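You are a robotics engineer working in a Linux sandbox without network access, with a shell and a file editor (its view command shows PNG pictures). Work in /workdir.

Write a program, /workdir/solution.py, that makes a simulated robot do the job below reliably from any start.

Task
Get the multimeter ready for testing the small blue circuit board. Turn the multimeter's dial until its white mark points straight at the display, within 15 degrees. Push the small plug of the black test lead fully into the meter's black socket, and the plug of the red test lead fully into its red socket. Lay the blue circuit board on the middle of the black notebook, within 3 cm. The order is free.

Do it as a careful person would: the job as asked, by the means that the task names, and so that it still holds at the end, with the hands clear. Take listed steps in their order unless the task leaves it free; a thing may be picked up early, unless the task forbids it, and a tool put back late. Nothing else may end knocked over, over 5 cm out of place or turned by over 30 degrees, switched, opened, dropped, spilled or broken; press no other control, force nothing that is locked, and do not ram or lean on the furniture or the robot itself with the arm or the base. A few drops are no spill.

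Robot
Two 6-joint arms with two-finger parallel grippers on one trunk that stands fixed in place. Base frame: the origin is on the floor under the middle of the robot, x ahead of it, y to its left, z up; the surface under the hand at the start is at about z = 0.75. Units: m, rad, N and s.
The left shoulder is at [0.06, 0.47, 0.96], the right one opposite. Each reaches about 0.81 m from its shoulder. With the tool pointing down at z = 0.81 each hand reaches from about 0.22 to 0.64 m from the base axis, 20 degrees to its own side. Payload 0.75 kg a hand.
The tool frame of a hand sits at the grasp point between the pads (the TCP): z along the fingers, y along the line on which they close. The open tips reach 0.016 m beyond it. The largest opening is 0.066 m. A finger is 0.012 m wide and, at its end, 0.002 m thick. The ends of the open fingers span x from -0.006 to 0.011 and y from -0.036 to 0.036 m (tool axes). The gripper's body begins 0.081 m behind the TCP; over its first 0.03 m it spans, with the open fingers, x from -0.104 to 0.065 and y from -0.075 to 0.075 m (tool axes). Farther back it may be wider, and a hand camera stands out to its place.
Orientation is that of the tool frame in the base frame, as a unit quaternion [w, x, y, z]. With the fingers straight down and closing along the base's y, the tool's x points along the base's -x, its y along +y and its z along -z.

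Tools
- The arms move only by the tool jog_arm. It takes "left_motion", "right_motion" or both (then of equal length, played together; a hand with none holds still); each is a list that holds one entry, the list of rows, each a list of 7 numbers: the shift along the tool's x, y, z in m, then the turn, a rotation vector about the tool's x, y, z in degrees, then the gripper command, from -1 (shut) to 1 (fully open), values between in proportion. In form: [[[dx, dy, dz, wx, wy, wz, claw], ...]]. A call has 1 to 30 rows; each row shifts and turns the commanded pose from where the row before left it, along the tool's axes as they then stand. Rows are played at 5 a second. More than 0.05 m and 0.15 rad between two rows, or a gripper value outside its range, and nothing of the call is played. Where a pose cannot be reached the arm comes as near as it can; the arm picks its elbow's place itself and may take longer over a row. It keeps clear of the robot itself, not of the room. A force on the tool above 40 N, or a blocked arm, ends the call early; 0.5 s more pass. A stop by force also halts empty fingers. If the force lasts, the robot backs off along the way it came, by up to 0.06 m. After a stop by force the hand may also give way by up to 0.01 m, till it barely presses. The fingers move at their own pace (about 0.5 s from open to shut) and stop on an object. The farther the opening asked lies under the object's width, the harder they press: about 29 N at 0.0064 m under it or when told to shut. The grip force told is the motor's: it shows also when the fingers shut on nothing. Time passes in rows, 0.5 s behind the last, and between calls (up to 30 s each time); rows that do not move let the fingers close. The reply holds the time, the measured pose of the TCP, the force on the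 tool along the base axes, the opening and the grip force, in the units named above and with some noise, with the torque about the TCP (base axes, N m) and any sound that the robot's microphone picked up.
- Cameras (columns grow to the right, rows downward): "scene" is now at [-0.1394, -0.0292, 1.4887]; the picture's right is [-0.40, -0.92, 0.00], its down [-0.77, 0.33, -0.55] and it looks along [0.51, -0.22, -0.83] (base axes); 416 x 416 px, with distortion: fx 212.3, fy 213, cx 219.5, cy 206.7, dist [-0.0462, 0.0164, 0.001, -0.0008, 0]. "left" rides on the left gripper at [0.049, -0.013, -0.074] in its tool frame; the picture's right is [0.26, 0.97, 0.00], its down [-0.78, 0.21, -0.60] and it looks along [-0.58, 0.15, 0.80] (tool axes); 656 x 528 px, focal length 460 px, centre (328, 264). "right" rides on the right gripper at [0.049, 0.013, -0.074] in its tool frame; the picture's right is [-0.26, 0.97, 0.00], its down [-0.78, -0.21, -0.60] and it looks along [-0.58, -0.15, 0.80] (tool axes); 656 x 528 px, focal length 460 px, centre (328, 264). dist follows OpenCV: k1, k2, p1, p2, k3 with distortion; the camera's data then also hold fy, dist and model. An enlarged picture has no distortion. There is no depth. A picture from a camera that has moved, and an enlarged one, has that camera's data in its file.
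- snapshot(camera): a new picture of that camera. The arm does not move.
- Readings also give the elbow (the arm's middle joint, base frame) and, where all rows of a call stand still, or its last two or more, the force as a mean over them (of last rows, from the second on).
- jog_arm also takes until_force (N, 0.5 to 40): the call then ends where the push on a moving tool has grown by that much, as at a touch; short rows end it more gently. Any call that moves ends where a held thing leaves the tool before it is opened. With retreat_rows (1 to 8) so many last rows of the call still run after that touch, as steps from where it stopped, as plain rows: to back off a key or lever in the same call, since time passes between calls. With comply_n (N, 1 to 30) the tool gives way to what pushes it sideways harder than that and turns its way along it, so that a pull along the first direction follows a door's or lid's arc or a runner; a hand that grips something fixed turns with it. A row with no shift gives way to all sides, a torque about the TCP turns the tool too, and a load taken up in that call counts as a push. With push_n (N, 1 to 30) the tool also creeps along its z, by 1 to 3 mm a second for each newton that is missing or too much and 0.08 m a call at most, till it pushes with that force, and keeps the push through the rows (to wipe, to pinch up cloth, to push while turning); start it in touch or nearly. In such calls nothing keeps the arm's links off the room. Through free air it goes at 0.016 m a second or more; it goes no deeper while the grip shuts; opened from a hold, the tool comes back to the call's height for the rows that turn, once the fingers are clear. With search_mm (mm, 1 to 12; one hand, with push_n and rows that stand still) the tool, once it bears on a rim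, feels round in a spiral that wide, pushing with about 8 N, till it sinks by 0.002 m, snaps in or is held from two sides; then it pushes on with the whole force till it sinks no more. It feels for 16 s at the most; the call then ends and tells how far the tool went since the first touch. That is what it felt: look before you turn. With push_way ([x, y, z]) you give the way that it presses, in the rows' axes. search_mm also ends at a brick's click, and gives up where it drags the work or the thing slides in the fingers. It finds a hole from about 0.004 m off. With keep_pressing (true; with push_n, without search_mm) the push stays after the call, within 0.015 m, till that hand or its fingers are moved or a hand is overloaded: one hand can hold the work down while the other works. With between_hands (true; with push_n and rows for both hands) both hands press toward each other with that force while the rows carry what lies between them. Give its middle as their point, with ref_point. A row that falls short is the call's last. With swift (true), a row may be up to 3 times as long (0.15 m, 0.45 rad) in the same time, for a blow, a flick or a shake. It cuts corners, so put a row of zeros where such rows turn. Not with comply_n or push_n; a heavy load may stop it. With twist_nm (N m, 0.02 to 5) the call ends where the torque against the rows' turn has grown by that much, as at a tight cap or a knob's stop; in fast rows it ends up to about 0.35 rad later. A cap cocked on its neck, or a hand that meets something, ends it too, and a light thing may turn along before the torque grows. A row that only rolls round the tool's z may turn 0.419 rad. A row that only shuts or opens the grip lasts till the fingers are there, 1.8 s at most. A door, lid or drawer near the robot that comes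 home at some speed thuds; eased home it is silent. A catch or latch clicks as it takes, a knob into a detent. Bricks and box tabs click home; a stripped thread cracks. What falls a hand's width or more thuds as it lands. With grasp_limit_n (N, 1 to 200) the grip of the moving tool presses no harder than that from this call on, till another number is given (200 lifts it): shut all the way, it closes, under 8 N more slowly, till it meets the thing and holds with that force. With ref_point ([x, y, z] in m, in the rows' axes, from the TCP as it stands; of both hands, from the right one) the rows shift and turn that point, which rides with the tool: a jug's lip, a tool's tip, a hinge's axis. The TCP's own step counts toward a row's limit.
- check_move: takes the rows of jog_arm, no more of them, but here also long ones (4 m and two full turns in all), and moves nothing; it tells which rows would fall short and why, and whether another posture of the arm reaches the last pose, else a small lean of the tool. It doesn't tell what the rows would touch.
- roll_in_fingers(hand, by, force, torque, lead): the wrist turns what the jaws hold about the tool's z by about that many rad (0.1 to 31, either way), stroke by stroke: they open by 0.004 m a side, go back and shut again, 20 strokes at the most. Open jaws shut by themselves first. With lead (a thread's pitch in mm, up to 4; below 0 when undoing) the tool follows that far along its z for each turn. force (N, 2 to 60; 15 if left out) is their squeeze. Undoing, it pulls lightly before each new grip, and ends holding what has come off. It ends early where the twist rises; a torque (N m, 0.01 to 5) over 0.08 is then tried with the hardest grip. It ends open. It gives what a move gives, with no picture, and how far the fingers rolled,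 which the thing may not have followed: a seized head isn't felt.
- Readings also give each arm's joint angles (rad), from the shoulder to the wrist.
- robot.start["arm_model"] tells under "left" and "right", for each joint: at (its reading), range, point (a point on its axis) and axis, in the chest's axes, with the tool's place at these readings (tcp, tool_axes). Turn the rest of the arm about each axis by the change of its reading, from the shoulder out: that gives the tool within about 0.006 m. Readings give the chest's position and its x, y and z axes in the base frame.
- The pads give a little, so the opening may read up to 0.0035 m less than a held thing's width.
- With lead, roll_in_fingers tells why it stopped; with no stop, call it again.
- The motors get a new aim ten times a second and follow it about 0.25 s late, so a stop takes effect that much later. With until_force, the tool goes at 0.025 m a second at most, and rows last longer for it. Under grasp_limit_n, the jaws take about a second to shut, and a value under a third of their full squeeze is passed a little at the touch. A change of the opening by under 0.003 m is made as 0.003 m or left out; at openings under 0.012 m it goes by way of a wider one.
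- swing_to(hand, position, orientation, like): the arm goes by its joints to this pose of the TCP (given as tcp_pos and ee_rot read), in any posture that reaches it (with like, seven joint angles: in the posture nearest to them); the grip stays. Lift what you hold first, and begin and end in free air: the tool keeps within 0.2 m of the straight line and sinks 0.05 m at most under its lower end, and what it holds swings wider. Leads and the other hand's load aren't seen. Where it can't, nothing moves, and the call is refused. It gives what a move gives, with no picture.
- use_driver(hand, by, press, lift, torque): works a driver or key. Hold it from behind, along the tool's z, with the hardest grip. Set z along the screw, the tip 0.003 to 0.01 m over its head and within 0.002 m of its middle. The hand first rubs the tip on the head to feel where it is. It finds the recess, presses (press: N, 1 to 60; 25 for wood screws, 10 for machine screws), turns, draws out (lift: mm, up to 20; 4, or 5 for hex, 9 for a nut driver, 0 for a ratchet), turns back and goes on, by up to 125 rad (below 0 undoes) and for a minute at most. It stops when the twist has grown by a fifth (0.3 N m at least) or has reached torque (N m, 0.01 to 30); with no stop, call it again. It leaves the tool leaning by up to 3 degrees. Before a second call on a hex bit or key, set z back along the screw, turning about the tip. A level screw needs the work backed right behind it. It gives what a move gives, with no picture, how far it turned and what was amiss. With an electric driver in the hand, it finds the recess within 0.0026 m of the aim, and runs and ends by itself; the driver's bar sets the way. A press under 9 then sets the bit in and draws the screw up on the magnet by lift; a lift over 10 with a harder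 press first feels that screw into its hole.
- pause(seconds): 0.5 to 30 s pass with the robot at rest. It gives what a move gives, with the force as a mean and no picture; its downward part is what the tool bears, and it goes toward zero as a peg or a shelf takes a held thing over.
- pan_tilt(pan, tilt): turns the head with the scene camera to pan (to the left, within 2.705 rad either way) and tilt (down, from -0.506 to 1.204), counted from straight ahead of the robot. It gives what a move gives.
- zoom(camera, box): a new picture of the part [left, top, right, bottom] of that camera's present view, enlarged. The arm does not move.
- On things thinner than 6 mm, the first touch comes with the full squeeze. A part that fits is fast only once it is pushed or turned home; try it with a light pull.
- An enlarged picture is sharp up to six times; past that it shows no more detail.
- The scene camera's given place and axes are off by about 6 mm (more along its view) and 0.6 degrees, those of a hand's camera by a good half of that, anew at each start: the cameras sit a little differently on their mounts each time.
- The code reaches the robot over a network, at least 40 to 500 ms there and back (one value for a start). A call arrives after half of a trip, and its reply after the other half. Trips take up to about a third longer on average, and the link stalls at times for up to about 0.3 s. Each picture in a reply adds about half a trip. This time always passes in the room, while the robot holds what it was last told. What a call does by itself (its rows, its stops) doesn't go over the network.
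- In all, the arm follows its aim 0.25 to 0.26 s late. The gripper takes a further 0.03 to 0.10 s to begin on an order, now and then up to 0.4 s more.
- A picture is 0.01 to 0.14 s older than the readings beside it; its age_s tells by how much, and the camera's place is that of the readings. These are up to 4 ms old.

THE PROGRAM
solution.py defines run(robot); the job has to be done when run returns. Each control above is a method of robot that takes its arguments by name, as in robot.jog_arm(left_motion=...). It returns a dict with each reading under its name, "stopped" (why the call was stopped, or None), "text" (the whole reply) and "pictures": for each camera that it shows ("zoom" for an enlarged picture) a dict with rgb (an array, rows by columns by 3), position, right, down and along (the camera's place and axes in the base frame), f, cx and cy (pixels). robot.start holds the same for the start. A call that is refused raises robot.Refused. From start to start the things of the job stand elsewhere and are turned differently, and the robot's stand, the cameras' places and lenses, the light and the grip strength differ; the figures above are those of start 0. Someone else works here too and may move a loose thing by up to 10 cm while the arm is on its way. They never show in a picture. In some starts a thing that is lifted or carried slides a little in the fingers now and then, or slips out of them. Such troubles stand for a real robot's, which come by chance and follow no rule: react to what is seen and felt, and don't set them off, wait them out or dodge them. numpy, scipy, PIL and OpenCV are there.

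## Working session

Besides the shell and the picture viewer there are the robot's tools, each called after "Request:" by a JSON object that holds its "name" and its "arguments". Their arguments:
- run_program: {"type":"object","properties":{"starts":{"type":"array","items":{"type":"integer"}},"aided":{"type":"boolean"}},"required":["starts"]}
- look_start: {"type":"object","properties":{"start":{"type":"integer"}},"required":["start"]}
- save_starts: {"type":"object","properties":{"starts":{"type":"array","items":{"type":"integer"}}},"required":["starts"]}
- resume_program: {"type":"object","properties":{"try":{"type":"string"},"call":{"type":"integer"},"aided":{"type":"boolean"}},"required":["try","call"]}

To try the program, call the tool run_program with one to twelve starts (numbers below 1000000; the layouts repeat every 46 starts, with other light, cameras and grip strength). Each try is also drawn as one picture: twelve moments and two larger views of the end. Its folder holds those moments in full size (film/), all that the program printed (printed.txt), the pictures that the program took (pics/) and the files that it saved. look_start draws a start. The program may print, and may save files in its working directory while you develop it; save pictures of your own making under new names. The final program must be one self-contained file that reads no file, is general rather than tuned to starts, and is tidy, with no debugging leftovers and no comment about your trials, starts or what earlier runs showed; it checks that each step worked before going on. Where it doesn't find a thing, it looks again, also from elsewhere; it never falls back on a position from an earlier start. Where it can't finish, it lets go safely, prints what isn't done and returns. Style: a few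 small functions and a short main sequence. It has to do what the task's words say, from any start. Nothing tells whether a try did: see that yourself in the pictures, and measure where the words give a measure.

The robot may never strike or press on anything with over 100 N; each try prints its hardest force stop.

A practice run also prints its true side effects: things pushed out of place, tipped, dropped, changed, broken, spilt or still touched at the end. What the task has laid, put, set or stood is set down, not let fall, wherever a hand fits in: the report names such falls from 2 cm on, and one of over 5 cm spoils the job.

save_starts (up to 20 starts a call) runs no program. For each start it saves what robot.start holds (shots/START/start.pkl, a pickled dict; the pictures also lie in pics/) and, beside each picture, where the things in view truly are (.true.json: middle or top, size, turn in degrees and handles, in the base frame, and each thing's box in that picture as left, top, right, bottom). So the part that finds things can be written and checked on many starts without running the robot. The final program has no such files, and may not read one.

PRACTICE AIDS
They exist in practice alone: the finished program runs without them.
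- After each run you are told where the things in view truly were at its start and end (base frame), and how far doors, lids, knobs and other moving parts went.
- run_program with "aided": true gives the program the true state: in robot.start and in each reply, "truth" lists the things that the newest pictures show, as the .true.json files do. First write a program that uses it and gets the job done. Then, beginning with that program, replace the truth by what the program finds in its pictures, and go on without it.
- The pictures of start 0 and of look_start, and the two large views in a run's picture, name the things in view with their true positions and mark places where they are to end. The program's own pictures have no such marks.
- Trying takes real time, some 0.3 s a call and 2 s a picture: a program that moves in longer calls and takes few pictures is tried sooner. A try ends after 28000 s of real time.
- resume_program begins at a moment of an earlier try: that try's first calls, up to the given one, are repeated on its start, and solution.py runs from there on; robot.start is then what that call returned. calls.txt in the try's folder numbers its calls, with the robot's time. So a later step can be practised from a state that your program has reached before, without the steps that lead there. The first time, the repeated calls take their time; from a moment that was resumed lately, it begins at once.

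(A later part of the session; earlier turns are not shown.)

View /workdir/runs/092_start274/film.png

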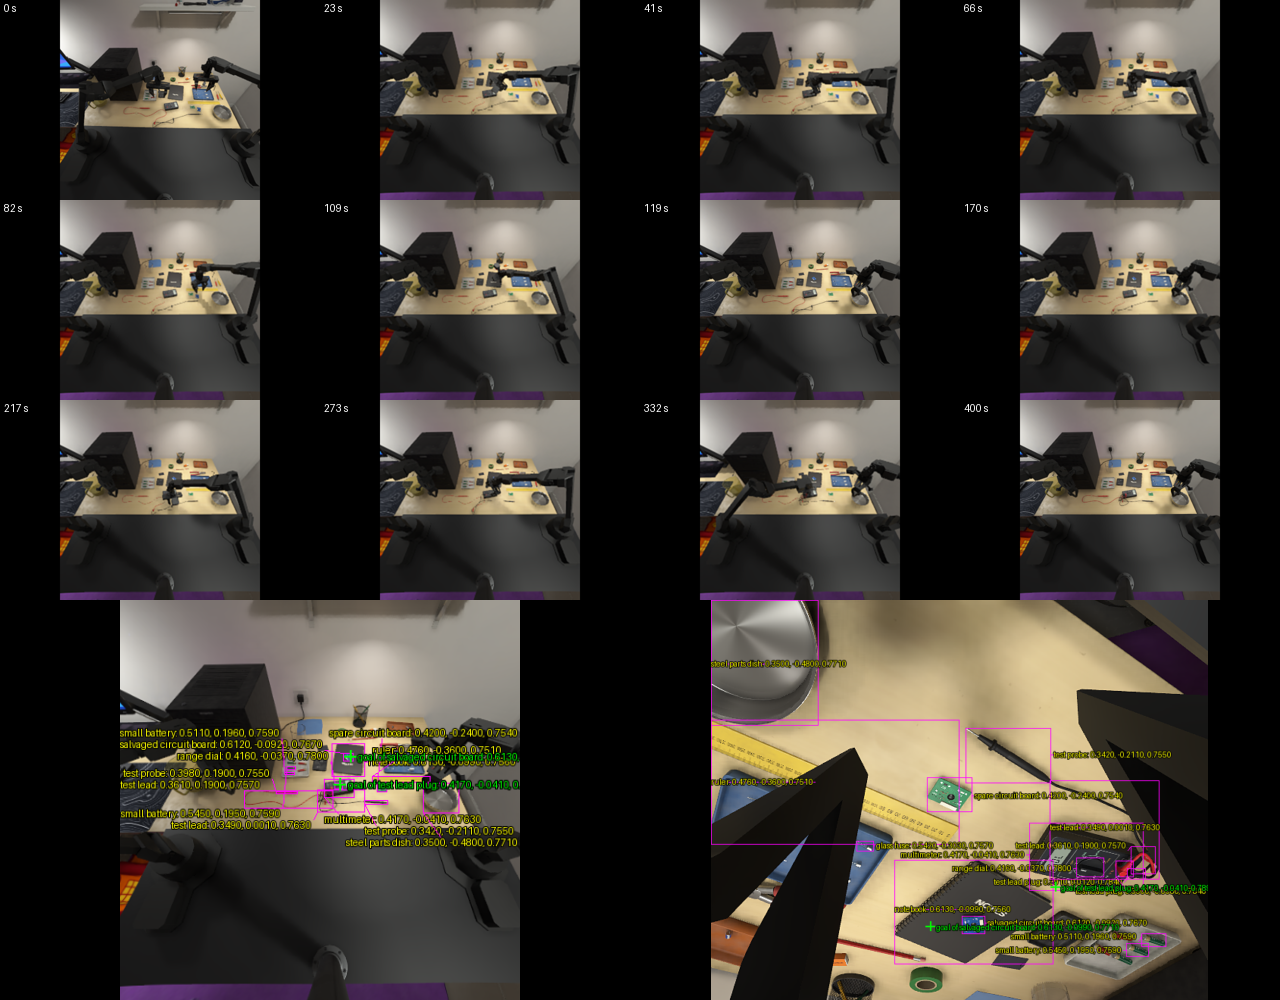

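```bash
cd /workdir && ls runs/092_start274 runs/092_start274/film && head -c 5000 runs/092_start274/calls.txt | cut -c1-160 | head -70
```

```text
runs/092_start274:
calls.txt
film
film.png
pics
printed.txt
solution.py

runs/092_start274/film:
00_0s.png
01_23s.png
02_41s.png
03_66s.png
04_82s.png
05_109s.png
06_119s.png
07_170s.png
08_217s.png
09_273s.png
10_332s.png
11_400s.png
1 4.8 s jog_arm
2 7.9 s jog_arm
3 9.1 s pan_tilt
4 9.2 s snapshot
5 9.5 s zoom
6 9.8 s zoom
7 10.1 s zoom
8 12.4 s jog_arm
9 17.8 s jog_arm
10 17.9 s snapshot
11 22.7 s jog_arm
12 22.8 s snapshot
13 29.9 s jog_arm
14 31.0 s jog_arm
15 31.1 s snapshot
16 35.6 s jog_arm
17 35.8 s snapshot
18 41.0 s jog_arm
19 41.1 s snapshot
20 44.9 s jog_arm
21 45.0 s snapshot
22 46.7 s jog_arm
23 48.7 s jog_arm
24 50.2 s jog_arm
25 51.6 s jog_arm
26 53.1 s jog_arm
27 54.5 s jog_arm
28 60.4 s jog_arm
29 61.4 s jog_arm
30 62.9 s jog_arm
31 64.5 s jog_arm
32 66.4 s jog_arm
33 68.0 s jog_arm
34 70.8 s jog_arm
35 70.9 s snapshot
36 75.4 s jog_arm
37 76.6 s pan_tilt
38 76.7 s snapshot
39 77.0 s zoom
40 77.2 s zoom
41 77.5 s zoom
42 81.8 s jog_arm
43 82.0 s snapshot
44 85.5 s jog_arm
45 85.6 s snapshot
46 87.2 s jog_arm
47 89.2 s jog_arm
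48 90.7 s jog_arm
49 92.3 s jog_arm
50 93.8 s jog_arm
51 95.8 s jog_arm
52 101.9 s jog_arm
53 104.0 s jog_arm
54 105.4 s jog_arm
55 107.1 s jog_arm
56 108.9 s jog_arm
57 110.4 s jog_arm
58 115.5 s jog_arm
59 116.6 s pan_tilt
60 116.7 s snapshot
61 117.0 s zoom
62 117.3 s zoom
63 117.6 s zoom
64 119.0 s pan_tilt
65 119.2 s snapshot
66 119.4 s zoom
67 119.7 s zoom
68 120.0 s zoom
69 122.0 s jog_arm
70 126.7 s jog_arm
```

```bash
cd /workdir && cat /tmp/ev9.py; cat /tmp/sheet.py; ls runs/092_start274/pics | grep png | tr '\n' ' '; sed -n 70,200p runs/092_start274/calls.txt | tr '\n' ';'
```

```text
exec(open('/tmp/ev4.py').read().split("if __name__")[0])
import sys
from PIL import ImageDraw
ims=[]
for arg in sys.argv[1:]:
    run,lo=arg.split(':')
    ks=[int(os.path.basename(p)[:3]) for p in sorted(glob.glob(f'runs/{run}/pics/*_scene.png'))][1:]
    ks=[k for k in ks if k>=int(lo)]
    print(run,ks)
    for k in ks:
        v=mosaic(f'runs/{run}/pics',k)
        im=v.plan(frame([0.38,-0.08,DESK])@turn('z',-90),(0.24,0.19),1.25*MM)[0]
        im=Image.fromarray(np.uint8(im));ImageDraw.Draw(im).text((5,5),f'{run} {k}',fill=(255,255,0));ims.append(im)
w,h=ims[0].size
M=Image.new('RGB',(5*w,-(-len(ims)//5)*h))
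for i,im in enumerate(ims): M.paste(im,(i%5*w,i//5*h))
M.save('pics/m.png');print(M.size)
import json,glob,os,sys
from PIL import Image,ImageDraw
def sheet(run,lo,hi,out,W=200,H=165,C=9,kinds=('left','right','zoom')):
    P=[p for p in sorted(glob.glob(f'runs/{run}/pics/*.png')) if lo<=int(os.path.basename(p)[:3])<=hi and os.path.basename(p)[4:-4] in kinds]
    P=[p for p in P if json.load(open(p[:-4]+'.json'))['position'][2]<1.2]
    M=Image.new('RGB',(C*W,-(-len(P)//C)*H))
    for i,p in enumerate(P):
        im=Image.open(p).convert('RGB');im.thumbnail((W,H));ImageDraw.Draw(im).text((5,5),os.path.basename(p)[:-4],fill=(255,255,0));M.paste(im,(i%C*W,i//C*H))
    M.save(out);print(len(P))
000_left.png 000_right.png 000_scene.png 005_scene.png 006_zoom.png 007_zoom.png 008_zoom.png 012_right.png 014_right.png 019_right.png 022_right.png 025_right.png 027_right.png 045_right.png 049_scene.png 050_zoom.png 051_zoom.png 052_zoom.png 055_right.png 057_right.png 077_scene.png 078_zoom.png 079_zoom.png 080_zoom.png 082_scene.png 083_zoom.png 084_zoom.png 085_zoom.png 089_left.png 093_left.png 095_left.png 098_left.png 100_zoom.png 104_scene.png 105_zoom.png 106_zoom.png 107_zoom.png 109_zoom.png 112_zoom.png 115_zoom.png 119_zoom.png 125_zoom.png 128_zoom.png 129_right.png 132_zoom.png 134_right.png 137_zoom.png 138_right.png 156_right.png 157_zoom.png 160_zoom.png 164_zoom.png 167_zoom.png 171_zoom.png 175_zoom.png 176_left.png 179_zoom.png 180_left.png 182_zoom.png 183_left.png 204_right.png 205_zoom.png 208_scene.png 209_zoom.png 210_zoom.png 211_zoom.png 213_right.png 215_right.png 216_zoom.png 218_right.png 219_zoom.png 222_scene.png 223_zoom.png 224_zoom.png 225_zoom.png 227_right.png 70 126.7 s jog_arm;71 126.8 s snapshot;72 133.7 s jog_arm;73 135.0 s jog_arm;74 135.1 s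 snapshot;75 139.1 s jog_arm;76 139.2 s snapshot;77 142.5 s jog_arm;78 142.6 s snapshot;79 145.8 s jog_arm;80 146.0 s zoom;81 170.1 s jog_arm;82 171.2 s pan_tilt;83 171.3 s snapshot;84 171.6 s zoom;85 171.9 s zoom;86 172.2 s zoom;87 178.9 s jog_arm;88 179.1 s zoom;89 203.0 s jog_arm;90 203.2 s zoom;91 211.8 s jog_arm;92 213.2 s jog_arm;93 213.3 s zoom;94 217.4 s jog_arm;95 218.8 s jog_arm;96 218.9 s zoom;97 222.6 s jog_arm;98 224.0 s jog_arm;99 225.5 s jog_arm;100 226.9 s jog_arm;101 228.8 s jog_arm;102 228.9 s zoom;103 235.7 s jog_arm;104 235.8 s zoom;105 237.2 s snapshot;106 239.2 s jog_arm;107 240.9 s jog_arm;108 241.0 s zoom;109 242.7 s snapshot;110 244.3 s jog_arm;111 245.8 s jog_arm;112 245.9 s zoom;113 247.2 s snapshot;114 248.8 s jog_arm;115 250.3 s jog_arm;116 251.7 s jog_arm;117 253.4 s jog_arm;118 254.8 s jog_arm;119 255.9 s jog_arm;120 256.9 s jog_arm;121 257.9 s jog_arm;122 259.4 s jog_arm;123 260.9 s jog_arm;124 262.1 s jog_arm;125 263.8 s jog_arm;126 265.6 s jog_arm;127 267.3 s jog_arm;128 273.0 s jog_arm;129 273.1 s snapshot;130 273.5 s zoom;131 278.3 s jog_arm;132 282.2 s jog_arm;133 282.4 s zoom;134 291.6 s jog_arm;135 293.1 s jog_arm;136 293.2 s zoom;137 297.2 s jog_arm;138 298.7 s jog_arm;139 298.8 s zoom;140 302.4 s jog_arm;141 303.9 s jog_arm;142 305.9 s jog_arm;143 306.1 s zoom;144 314.1 s jog_arm;145 318.2 s jog_arm;146 318.3 s zoom;147 319.8 s snapshot;148 321.9 s jog_arm;149 323.5 s jog_arm;150 323.6 s zoom;151 325.9 s snapshot;152 327.5 s jog_arm;153 327.7 s zoom;154 329.0 s snapshot;155 330.6 s jog_arm;156 332.1 s jog_arm;157 333.5 s jog_arm;158 335.0 s jog_arm;159 336.4 s jog_arm;160 337.4 s jog_arm;161 338.5 s jog_arm;162 339.6 s jog_arm;163 340.6 s jog_arm;164 341.6 s jog_arm;165 343.1 s jog_arm;166 344.5 s jog_arm;167 346.0 s jog_arm;168 347.6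 s jog_arm;169 349.5 s jog_arm;170 351.1 s jog_arm;171 356.9 s jog_arm;172 361.2 s jog_arm;173 361.3 s snapshot;174 361.9 s zoom;175 366.6 s jog_arm;176 367.8 s pan_tilt;177 367.9 s snapshot;178 368.2 s zoom;179 368.5 s zoom;180 368.8 s zoom;181 374.7 s jog_arm;182 374.8 s snapshot;183 377.4 s jog_arm;184 377.5 s snapshot;185 377.9 s zoom;186 379.9 s jog_arm;187 380.1 s snapshot;188 380.4 s zoom;189 385.7 s jog_arm;190 386.9 s pan_tilt;191 387.0 s snapshot;192 387.3 s zoom;193 387.6 s zoom;194 387.9 s zoom;195 393.8 s jog_arm;196 393.9 s snapshot;197 399.6 s jog_arm;
```

```bash
cd /workdir && sed -n 1,420p solution.py
```

```text
"""Gets the multimeter ready: turns its dial to the display, plugs in both test leads, and lays the blue
circuit board on the notebook. The main sequence is `run`, at the end.

Each step looks first, does the next thing that is needed, and is repeated till it sees its work done.
Things are found with the head's camera and measured with a hand's camera. Poses are 4 x 4 matrices in
the base frame; lengths are in m, joint angles in rad and other angles in degrees.
"""
import re
from contextlib import suppress
from itertools import product

import cv2
import numpy as np
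from scipy.ndimage import gaussian_filter1d
from scipy.optimize import least_squares
from scipy.spatial.transform import Rotation

MM = 0.001
DESK = 0.75
UP = np.array([0.0, 0.0, 1.0])
PLATE_EDGE, PLATE_TOP = 0.18, 0.83  # x and z of the front edge of the robot's own plate


class Trouble(Exception):
    """A step went wrong and may be tried again."""


def cheapest(options, lack):
    """Of tuples that begin with a cost, the rest of the cheapest."""
    options = sorted(options, key=lambda option: option[0])
    if not options:
        raise Trouble(lack)
    return options[0][1:]


def least(options):
    """The cost of the cheapest of such tuples, or a high one where there is none."""
    return min([option[0] for option in options] + [10])


# ---- Geometry ----


def frame(origin=(0, 0, 0), axes=np.eye(3)):
    pose = np.eye(4)
    pose[:3, :3], pose[:3, 3] = axes, origin
    return pose


def turn(axis, degrees):
    return frame(axes=Rotation.from_euler(axis, degrees, degrees=True).as_matrix())


def level(origin, yaw=0.0):
    return frame(origin) @ turn("z", yaw)


def heading(pose):
    return np.degrees(np.arctan2(pose[1, 0], pose[0, 0]))


def levelled(pose):
    return level(pose[:3, 3], heading(pose))


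def inverse(pose):
    return np.linalg.inv(pose)


def apply(pose, points):
    return np.asarray(points, float) @ pose[:3, :3].T + pose[:3, 3]


def nudged(pose, step):
    """The pose shifted by step[:3] and turned by step[3:], in its own axes."""
    return pose @ frame(step[:3], Rotation.from_rotvec(step[3:]).as_matrix())


def step_to(pose, goal):
    """The step by which a pose is nudged to a goal."""
    change = inverse(pose) @ goal
    return np.r_[change[:3, 3], Rotation.from_matrix(change[:3, :3]).as_rotvec()]


def wrap(degrees):
    return (degrees + 180) % 360 - 180


def norm(vector):
    return np.linalg.norm(vector, axis=-1)


def grid(*spans):
    """The points of a grid, from first, last and count along each axis."""
    return np.reshape(np.meshgrid(*[np.linspace(*span) for span in spans]), (len(spans), -1)).T


def raised(pose, height):
    return frame(height * UP) @ pose


def backed(pose, distance):
    return pose @ frame(-distance * UP)


def downward(yaw, tilt=0.0):
    """Tool axes with the fingers down, the camera facing along yaw, the tips tilted forward."""
    return turn("z", yaw) @ turn("y", 180 - tilt)


class View:
    """A picture with its camera."""

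    def __init__(self, picture):
        axes = np.column_stack([picture["right"], picture["down"], picture["along"]])
        self.pose = frame(picture["position"], Rotation.from_matrix(axes).as_matrix())
        self.rgb = np.asarray(picture["rgb"], np.float32)
        self.f, self.centre = picture["f"], np.array([picture["cx"], picture["cy"]])
        self.size = np.array(self.rgb.shape[1::-1])

    def project(self, points):
        local = apply(inverse(self.pose), points)
        return self.centre + self.f * local[..., :2] / np.maximum(local[..., 2:], MM)

    def on_plane(self, pixels, plane):
        """Where the rays through these pixels meet a frame's plane z = 0, in that frame."""
        camera = inverse(plane) @ self.pose
        flat = (np.asarray(pixels) - self.centre) / self.f
        rays = np.concatenate([flat, np.ones_like(flat[..., :1])], -1) @ camera[:3, :3].T
        return camera[:3, 3] - rays * camera[2, 3] / rays[..., 2:]

    def plan(self, plane, half, pitch, hiders=()):
        """The plane z = 0 of a frame as seen from straight above, and where it is in view."""
        xs, ys = (np.arange(-round(h / pitch), round(h / pitch) + 1) * pitch for h in half)
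        points = apply(plane, np.dstack([*np.meshgrid(xs, -ys), np.zeros((len(ys), len(xs)))]))
        pixels = self.project(points).astype(np.float32)
        blur = 0.4 * self.f * pitch / norm(plane[:3, 3] - self.pose[:3, 3])
        source = cv2.GaussianBlur(self.rgb, (0, 0), max(blur, 0.3))
        image = cv2.remap(source, pixels, None, cv2.INTER_LINEAR, borderMode=cv2.BORDER_REPLICATE)
        free = np.ones(self.size[::-1], np.uint8)
        for part in hiders:
            cv2.fillConvexPoly(free, cv2.convexHull(np.int32(self.project(part))), 0)
        rays = self.pose[:3, 3] - points
        past_plate = points[..., 0] + rays[..., 0] * (PLATE_TOP - points[..., 2]) / rays[..., 2] > PLATE_EDGE
        return image, (cv2.remap(free, pixels, None, cv2.INTER_NEAREST) > 0) & past_plate


def plan_point(image, pixels, pitch):
    """Plan pixels (column, row) as points of the plan's frame."""
    flat = (np.asarray(pixels, float) - (np.array(image.shape[1::-1]) - 1) / 2) * [pitch, -pitch]
    return np.concatenate([flat, np.zeros_like(flat[..., :1])], -1)


# ---- Seeing the multimeter ----

# The meter's frame lies in its face, on the dial's axis, with y toward the display.
FACE_Z = DESK + 26 * MM
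FACE_HALF = (34 * MM, 68 * MM)
FACE_PITCH = 0.25 * MM
BAR_TOP = 11 * MM
STEADY = (0.003, 0.003, 0.001, 0.007, 0.007, 0.02)  # how far its pose may change from one look to the next
SOCKETS = {"red": np.array([14, -34, 0.7]) * MM, "black": np.array([14, -48, 0.7]) * MM}
# What is printed on the meter: word, left, right, foot and top in tenths of a mm from the dial's axis.
WORDS = [("Corvitap", -221, -59, 586, 622), ("MX", 151, 221, 587, 621), ("CONT", -40, 41, 232, 254),
         ("20V", -206, -137, 159, 185), ("200", 132, 185, 162, 183), ("2V", -266, -220, 16, 42),
         ("20k", 203, 254, 19, 40), ("OFF", -208, -132, -185, -158), ("DIODE", 132, 211, -181, -162),
         ("250", -273, -211, -337, -310), ("V", -201, -173, -337, -310), ("MAX", -165, -82, -337, -310),
         ("V", -49, -20, -344, -313), ("DIGITAL", -241, -118, -422, -401), ("COM", -54, 35, -476, -450),
         ("MULTIMETER", -282, -74, -460, -437), ("2000", -275, -207, -496, -474), ("COUNT", -196, -82, -496, -474)]


def arc(x, y, radius, first=0, last=360):
    angles = np.radians(np.linspace(first, last, 40))
    return np.column_stack([x + radius * np.cos(angles), y + radius * np.sin(angles)])


def meter_sketch(half, pitch):
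    """A drawing of the meter's face from straight above, in grey."""
    image = np.full((2001, 2001), 160, np.uint8)

    def line(points, grey=200, width=0.75):
        pixels = [np.int32(np.round(np.multiply(points, [10, -10]) + 1000))]
        cv2.polylines(image, pixels, False, grey, round(width * 10)) if width else cv2.fillPoly(image, pixels, grey)

    def box(left, low, right, high):
        return [(left, low), (right, low), (right, high), (left, high), (left, low)]

    line(box(-33.3, -57.8, 33.3, 65.7), 62, 0)
    line(box(-24.5, 36.4, 24.5, 56.3), 160, 0)
    line(box(-29.4, -25.3, 29.4, 30.2))
    line([(20, -32.8), (25.5, -32.8), (25.5, -46.4), (20, -46.4)])
    for first, last in [(121, 193), (77, 103), (-13, 59), (-58, -32)]:
        line(arc(0, 0, 19.7, first, last), 170, 0.6)
    for angle in range(-45, 226, 45):
        line([arc(0, 0, radius, angle)[0] for radius in (17.2, 19)], 200, 1.0)
    for x, y, radius, grey in [(14, -34, 5.1, 100), (14, -34, 2.2, 10), (14, -48, 2.2, 10)]:
        line(arc(x, y, radius), grey, 0)
    for word, left, right, low, high in WORDS:
        text = cv2.putText(np.zeros((200, 1200), np.uint8), word, (20, 150), cv2.FONT_HERSHEY_SIMPLEX, 4, 150, 19)
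        x, y, width, height = cv2.boundingRect(text)
        place = image[1000 - high:1000 - low, 1000 + left:1000 + right]
        place += cv2.resize(text[y:y + height, x:x + width], place.shape[::-1], interpolation=cv2.INTER_AREA)
    above = View(dict(rgb=np.dstack([image] * 3), position=UP, right=[1, 0, 0], down=[0, -1, 0], along=-UP,
                      f=10000, cx=1000, cy=1000))
    return above.plan(np.eye(4), half, pitch)[0]


def detail(image, pitch, size):
    """Log brightness without what is wider than size."""
    grey = np.log(image.mean(-1) + 25)
    return grey - cv2.GaussianBlur(grey, (0, 0), size / pitch)


def subpixel_peak(scores):
    """The best score, and where it lies from the middle."""
    _, top, _, (x, y) = cv2.minMaxLoc(scores)
    if not (0 < x < scores.shape[1] - 1 and 0 < y < scores.shape[0] - 1):
        return 0.0, np.zeros(2)
    cuts = np.array([scores[y, x - 1:x + 2], scores[y - 1:y + 2, x]])
    bend = np.minimum(cuts[:, 0] - 2 * cuts[:, 1] + cuts[:, 2], -1e-6)
    return top, [x, y] + (cuts[:, 0] - cuts[:, 2]) / (2 * bend) - (len(scores) - 1) / 2


class Face:
    """The meter's face as a pattern of patches by which its pose is found in a picture."""

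    PATCH = 16

    def __init__(self):
        self.pattern = detail(meter_sketch(FACE_HALF, FACE_PITCH), FACE_PITCH, 2 * MM)
        spots = plan_point(self.pattern, np.dstack(np.indices(self.pattern.shape)[::-1]), FACE_PITCH) / MM
        mask = (norm(spots) > 20) & (abs(spots[..., 0]) < 30.5) & (abs(spots[..., 1] - 4) < 58)
        corners = cv2.goodFeaturesToTrack(self.pattern, 120, 0.02, 12, mask=np.uint8(mask), blockSize=13)
        self.corners = np.int32(corners[:, 0])
        self.points = plan_point(self.pattern, self.corners, FACE_PITCH)

    def matches(self, view, pose, reach):
        """Points of the face and the pixels at which the view shows them."""
        pad = round(reach / FACE_PITCH) + self.PATCH
        image, seen = view.plan(pose, np.add(FACE_HALF, pad * FACE_PITCH), FACE_PITCH)
        now = detail(image, FACE_PITCH, 2 * MM)
        pairs = []
        for corner in self.corners:
            x, y = corner
            patch = cv2.getRectSubPix(self.pattern, (2 * self.PATCH + 1,) * 2, (float(x), float(y)))
            window = now[y:y + 2 * pad + 1, x:x + 2 * pad + 1]
            score, shift = subpixel_peak(cv2.matchTemplate(window, patch, cv2.TM_CCOEFF_NORMED))
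            if score > 0.62 and seen[int(y + pad + shift[1]), int(x + pad + shift[0])]:
                pairs.append([corner, corner + shift])
        points = plan_point(self.pattern, np.reshape(pairs, (-1, 2, 2)), FACE_PITCH)
        return points[:, 0], view.project(apply(pose, points[:, 1]))

    def track(self, view, pose, spread=(0.1, 0.1, 0.1, 0.3, 0.3, 0.3)):
        """The face's pose in the view, from a guess, and the number of patches that agree."""
        guess, agree = pose, 0
        for reach in np.array([6, 3, 1.5, 1]) * MM:
            points, pixels = self.matches(view, pose, reach)
            if len(points) < 5:
                return guess, 0
            scale = norm(pose[:3, 3] - view.pose[:3, 3]) / view.f

            def misses(step):
                moved = nudged(pose, step)
                prior = step_to(guess, moved) / spread
                return np.r_[(view.project(apply(moved, points)) - pixels).ravel() * scale / (reach / 6), prior]

            fit = least_squares(misses, np.zeros(6), loss="cauchy", x_scale=[1, 1, 1, 20, 20, 20])
            pose = nudged(pose, fit.x)
            agree = np.sum(norm(view.project(apply(pose, points)) - pixels) * scale < 0.35 * MM)
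        return pose, agree


def spot_meter(view, guess, reach, yaws, heights=(0,)):
    """Score and pose of the best likeness of the meter's face within reach of a guess."""
    def features(image):
        return np.tanh(4 * detail(cv2.GaussianBlur(image, (0, 0), 0.8), MM, 3 * MM))

    template, found = features(meter_sketch((0.05, 0.08), MM))[15:-15, 18:-18], []
    template -= template.mean()
    energy = np.sum(template ** 2)
    for plane in (raised(guess, height) for height in heights):
        image, seen = view.plan(plane, (reach + 0.075,) * 2, MM)
        image = features(image) * seen
        for yaw in yaws:
            matrix = cv2.getRotationMatrix2D((np.array(image.shape) - 1) / 2, -float(yaw), 1)
            turned = cv2.warpAffine(image, matrix, image.shape)
            spread = cv2.boxFilter(turned ** 2, -1, template.shape[::-1], normalize=False)[65:-65, 32:-32]
            scores = cv2.matchTemplate(turned, template, cv2.TM_CCORR) / np.sqrt((spread + 0.1 * energy) * energy)
            _, score, _, pixel = cv2.minMaxLoc(scores)
            found.append((score, plane @ turn("z", yaw) @ frame(plan_point(scores, pixel, MM))))
    return max(found, key=lambda entry: entry[0])


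def mark_direction(view, meter):
    """The yaw of the dial's white mark in the meter's frame, or None where it does not show."""
    yaws = np.arange(360)
    spots = grid((9 * MM, 14.5 * MM, 12), (-2 * MM, 2 * MM, 3), (BAR_TOP, BAR_TOP, 1))
    pixels = np.float32([view.project(apply(meter @ turn("z", yaw), spots)) for yaw in yaws])
    shade = cv2.remap(np.log(view.rgb.min(-1) + 25), pixels, None, cv2.INTER_LINEAR).reshape(-1, 3, 12)
    stripe = np.percentile(shade[:, 1] - np.maximum(shade[:, 0], shade[:, 2]), 25, axis=1)
    stripe = gaussian_filter1d(stripe, 2, mode="wrap")
    return np.argmax(stripe) if stripe.max() > 0.15 else None


# ---- Outlines of the fingers and of other bodies ----


def ring(radius, along, axis=2, lift=0.0):
    """A circle round the z axis (or, raised by lift, round the x axis), given in mm."""
    x, y = arc(0, 0, radius, 0, 351).T
    points = [x, y, 0 * x + along] if axis == 2 else [0 * x + along, x, y + lift]
    return np.column_stack(points) * MM


def finger_parts(width):
    """The two fingers as convex point sets in the tool's frame."""
    half = width / MM / 2 + 1
    slices = [(-2.3, 7.9, 2.0, 16), (-11.0, 17.9, 18.0, -29)]
    finger = np.array([[x, half + y, z] for front, back, thick, z in slices
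                       for x in (front, back) for y in (0, thick)]) * MM
    return [finger * [1, -1, 1], finger]


def finger_edges(width):
    """Points along the fingers' edges, from their tips to the gripper's body."""
    shares = np.r_[0:0.3:6j, 0.5:2.1:6j][:, None, None]
    return np.vstack([*np.vstack([part[:4] + shares * (part[4:] - part[:4]) for part in finger_parts(width)])])


def hull_of(view, points):
    """The order of the points round their outline in a view, and their pixels."""
    pixels = view.project(points)
    order = cv2.convexHull(np.float32(pixels), returnPoints=False).ravel()
    return np.r_[order, order[0]], pixels


def covered(view, parts, pixels, margin=0.0):
    """Which pixels lie within the outline of one of the convex parts."""
    inside = np.zeros(pixels.shape[:-1], bool)
    for part in parts:
        order, corners = hull_of(view, part)
        edges = np.diff(corners[order], axis=0)
        normals = edges[:, ::-1] * [1, -1] / (norm(edges)[:, None] + 1e-9)
        inside |= (pixels @ normals.T - np.sum(corners[order[:-1]] * normals, 1)).max(-1) < margin
    return inside


def outline(view, pose, parts, hiders=(), count=60):
    """Points of a body that form its outline in a view, and the outward normals there."""
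    placed = [apply(pose, part) for part in parts]
    points, normals = [], []
    for k, part in enumerate(parts):
        order, corners = hull_of(view, placed[k])
        edges = np.diff(corners[order], axis=0)
        lengths = np.r_[0, np.cumsum(norm(edges))]
        stations = (np.arange(count) + 0.5) / count * lengths[-1]
        edge = edges[np.searchsorted(lengths, stations) - 1]
        on = np.column_stack([np.interp(stations, lengths, column) for column in part[order].T])
        pixels = view.project(apply(pose, on))
        free = ~covered(view, placed[:k] + placed[k + 1:], pixels, 1) & ~covered(view, hiders, pixels, 3)
        free &= ((pixels > 2) & (pixels < view.size - 3)).all(1)
        points.append(on[free])
        normals.append((edge[:, ::-1] * [1, -1] / norm(edge)[:, None])[free])
    return np.vstack(points), np.vstack(normals)


def edges_near(shade, pixels, normals, reach):
    """How far along each normal the shade falls off most steeply, and by how much."""
    along = np.linspace(-reach, reach, 41)
    spots = np.float32(pixels[:, None] + normals[:, None] * along[:, None])
    profile = cv2.remap(shade, spots, None, cv2.INTER_LINEAR, borderMode=cv2.BORDER_REPLICATE)
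    fall = -gaussian_filter1d(profile, 1.5, order=1, mode="nearest") * 3.8
    peak = np.argmax(fall * np.exp(-0.5 * (along / reach) ** 2), 1).clip(1, 39)
    low, top, high = (fall[range(len(peak)), peak + k] for k in (-1, 0, 1))
    fine = np.clip((low - high) / (2 * np.minimum(low - 2 * top + high, -1e-6)), -1, 1)
    return along[peak] + fine * reach / 20, np.clip(top, 0, None)


def fit_outline(view, shade, guess, parts, spread, reaches, hiders=()):
    """Moves a body from its guessed pose, by about `spread` at most, till its outline lies on the
    edges of `shade` (1 on the body, 0 off it). Gives the pose and the share of outline that fits."""
    pose = guess
    scale = view.f / norm(apply(guess, parts[0][0]) - view.pose[:3, 3])
    for reach in np.multiply(reaches, scale):
        points, normals = outline(view, pose, parts, hiders)
        if len(points) < 10:
            return guess, 0.0
        pixels = view.project(apply(pose, points))
        smooth = cv2.GaussianBlur(shade, (0, 0), max(0.6, reach / 20))
        shifts, strength = edges_near(smooth, pixels, normals, max(reach, 5))
        weight = np.clip(strength / 0.25 - 0.3, 0, 1)

        def off(step):
            return np.sum((view.project(apply(nudged(pose, step), points)) - pixels) * normals, 1) - shifts

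        def misses(step):
            soft = np.arcsinh(off(step) / (reach / 8)) * weight
            return np.r_[soft, step_to(guess, nudged(pose, step)) / spread]

        step = least_squares(misses, np.zeros(6), x_scale=np.array(spread), max_nfev=15).x
        fits = np.mean((abs(off(step)) < max(0.25 * MM * scale, 1.2)) * weight)
        pose = nudged(pose, step)
    return pose, fits


# ---- Seeing things by their colour ----


def cuboid(length, width, height):
    return grid((-length / 2, length / 2, 2), (-width / 2, width / 2, 2), (0, height, 2)) * MM


# Bodies are lists of convex parts. A plug's frame lies under its body, with x along its sleeve and lead.
CAP = [ring(4.04, 14.95), ring(4.5, 14.38)]
PLUG = [np.vstack([ring(4.04, 0), ring(4.5, 0.57), *CAP]),
        np.vstack([ring(3.89, 2, 0, 10.5), ring(3.53, 11.95, 0, 10.5), ring(2.36, 17.8, 0, 10.5)])]
PIN = np.vstack([ring(1.87, 0), ring(1.87, -10.3)])
NECK = np.array([0, 0, 11 * MM])  # where the sleeve meets the body
CORE = np.vstack([grid((-2, 2, 3), (0, 0, 1), (2, 11, 4)), grid((6, 15, 4), (-1.5, 1.5, 2), (10.5, 10.5, 1))]) * MM
BOARD = [cuboid(42, 32, 2)]
```

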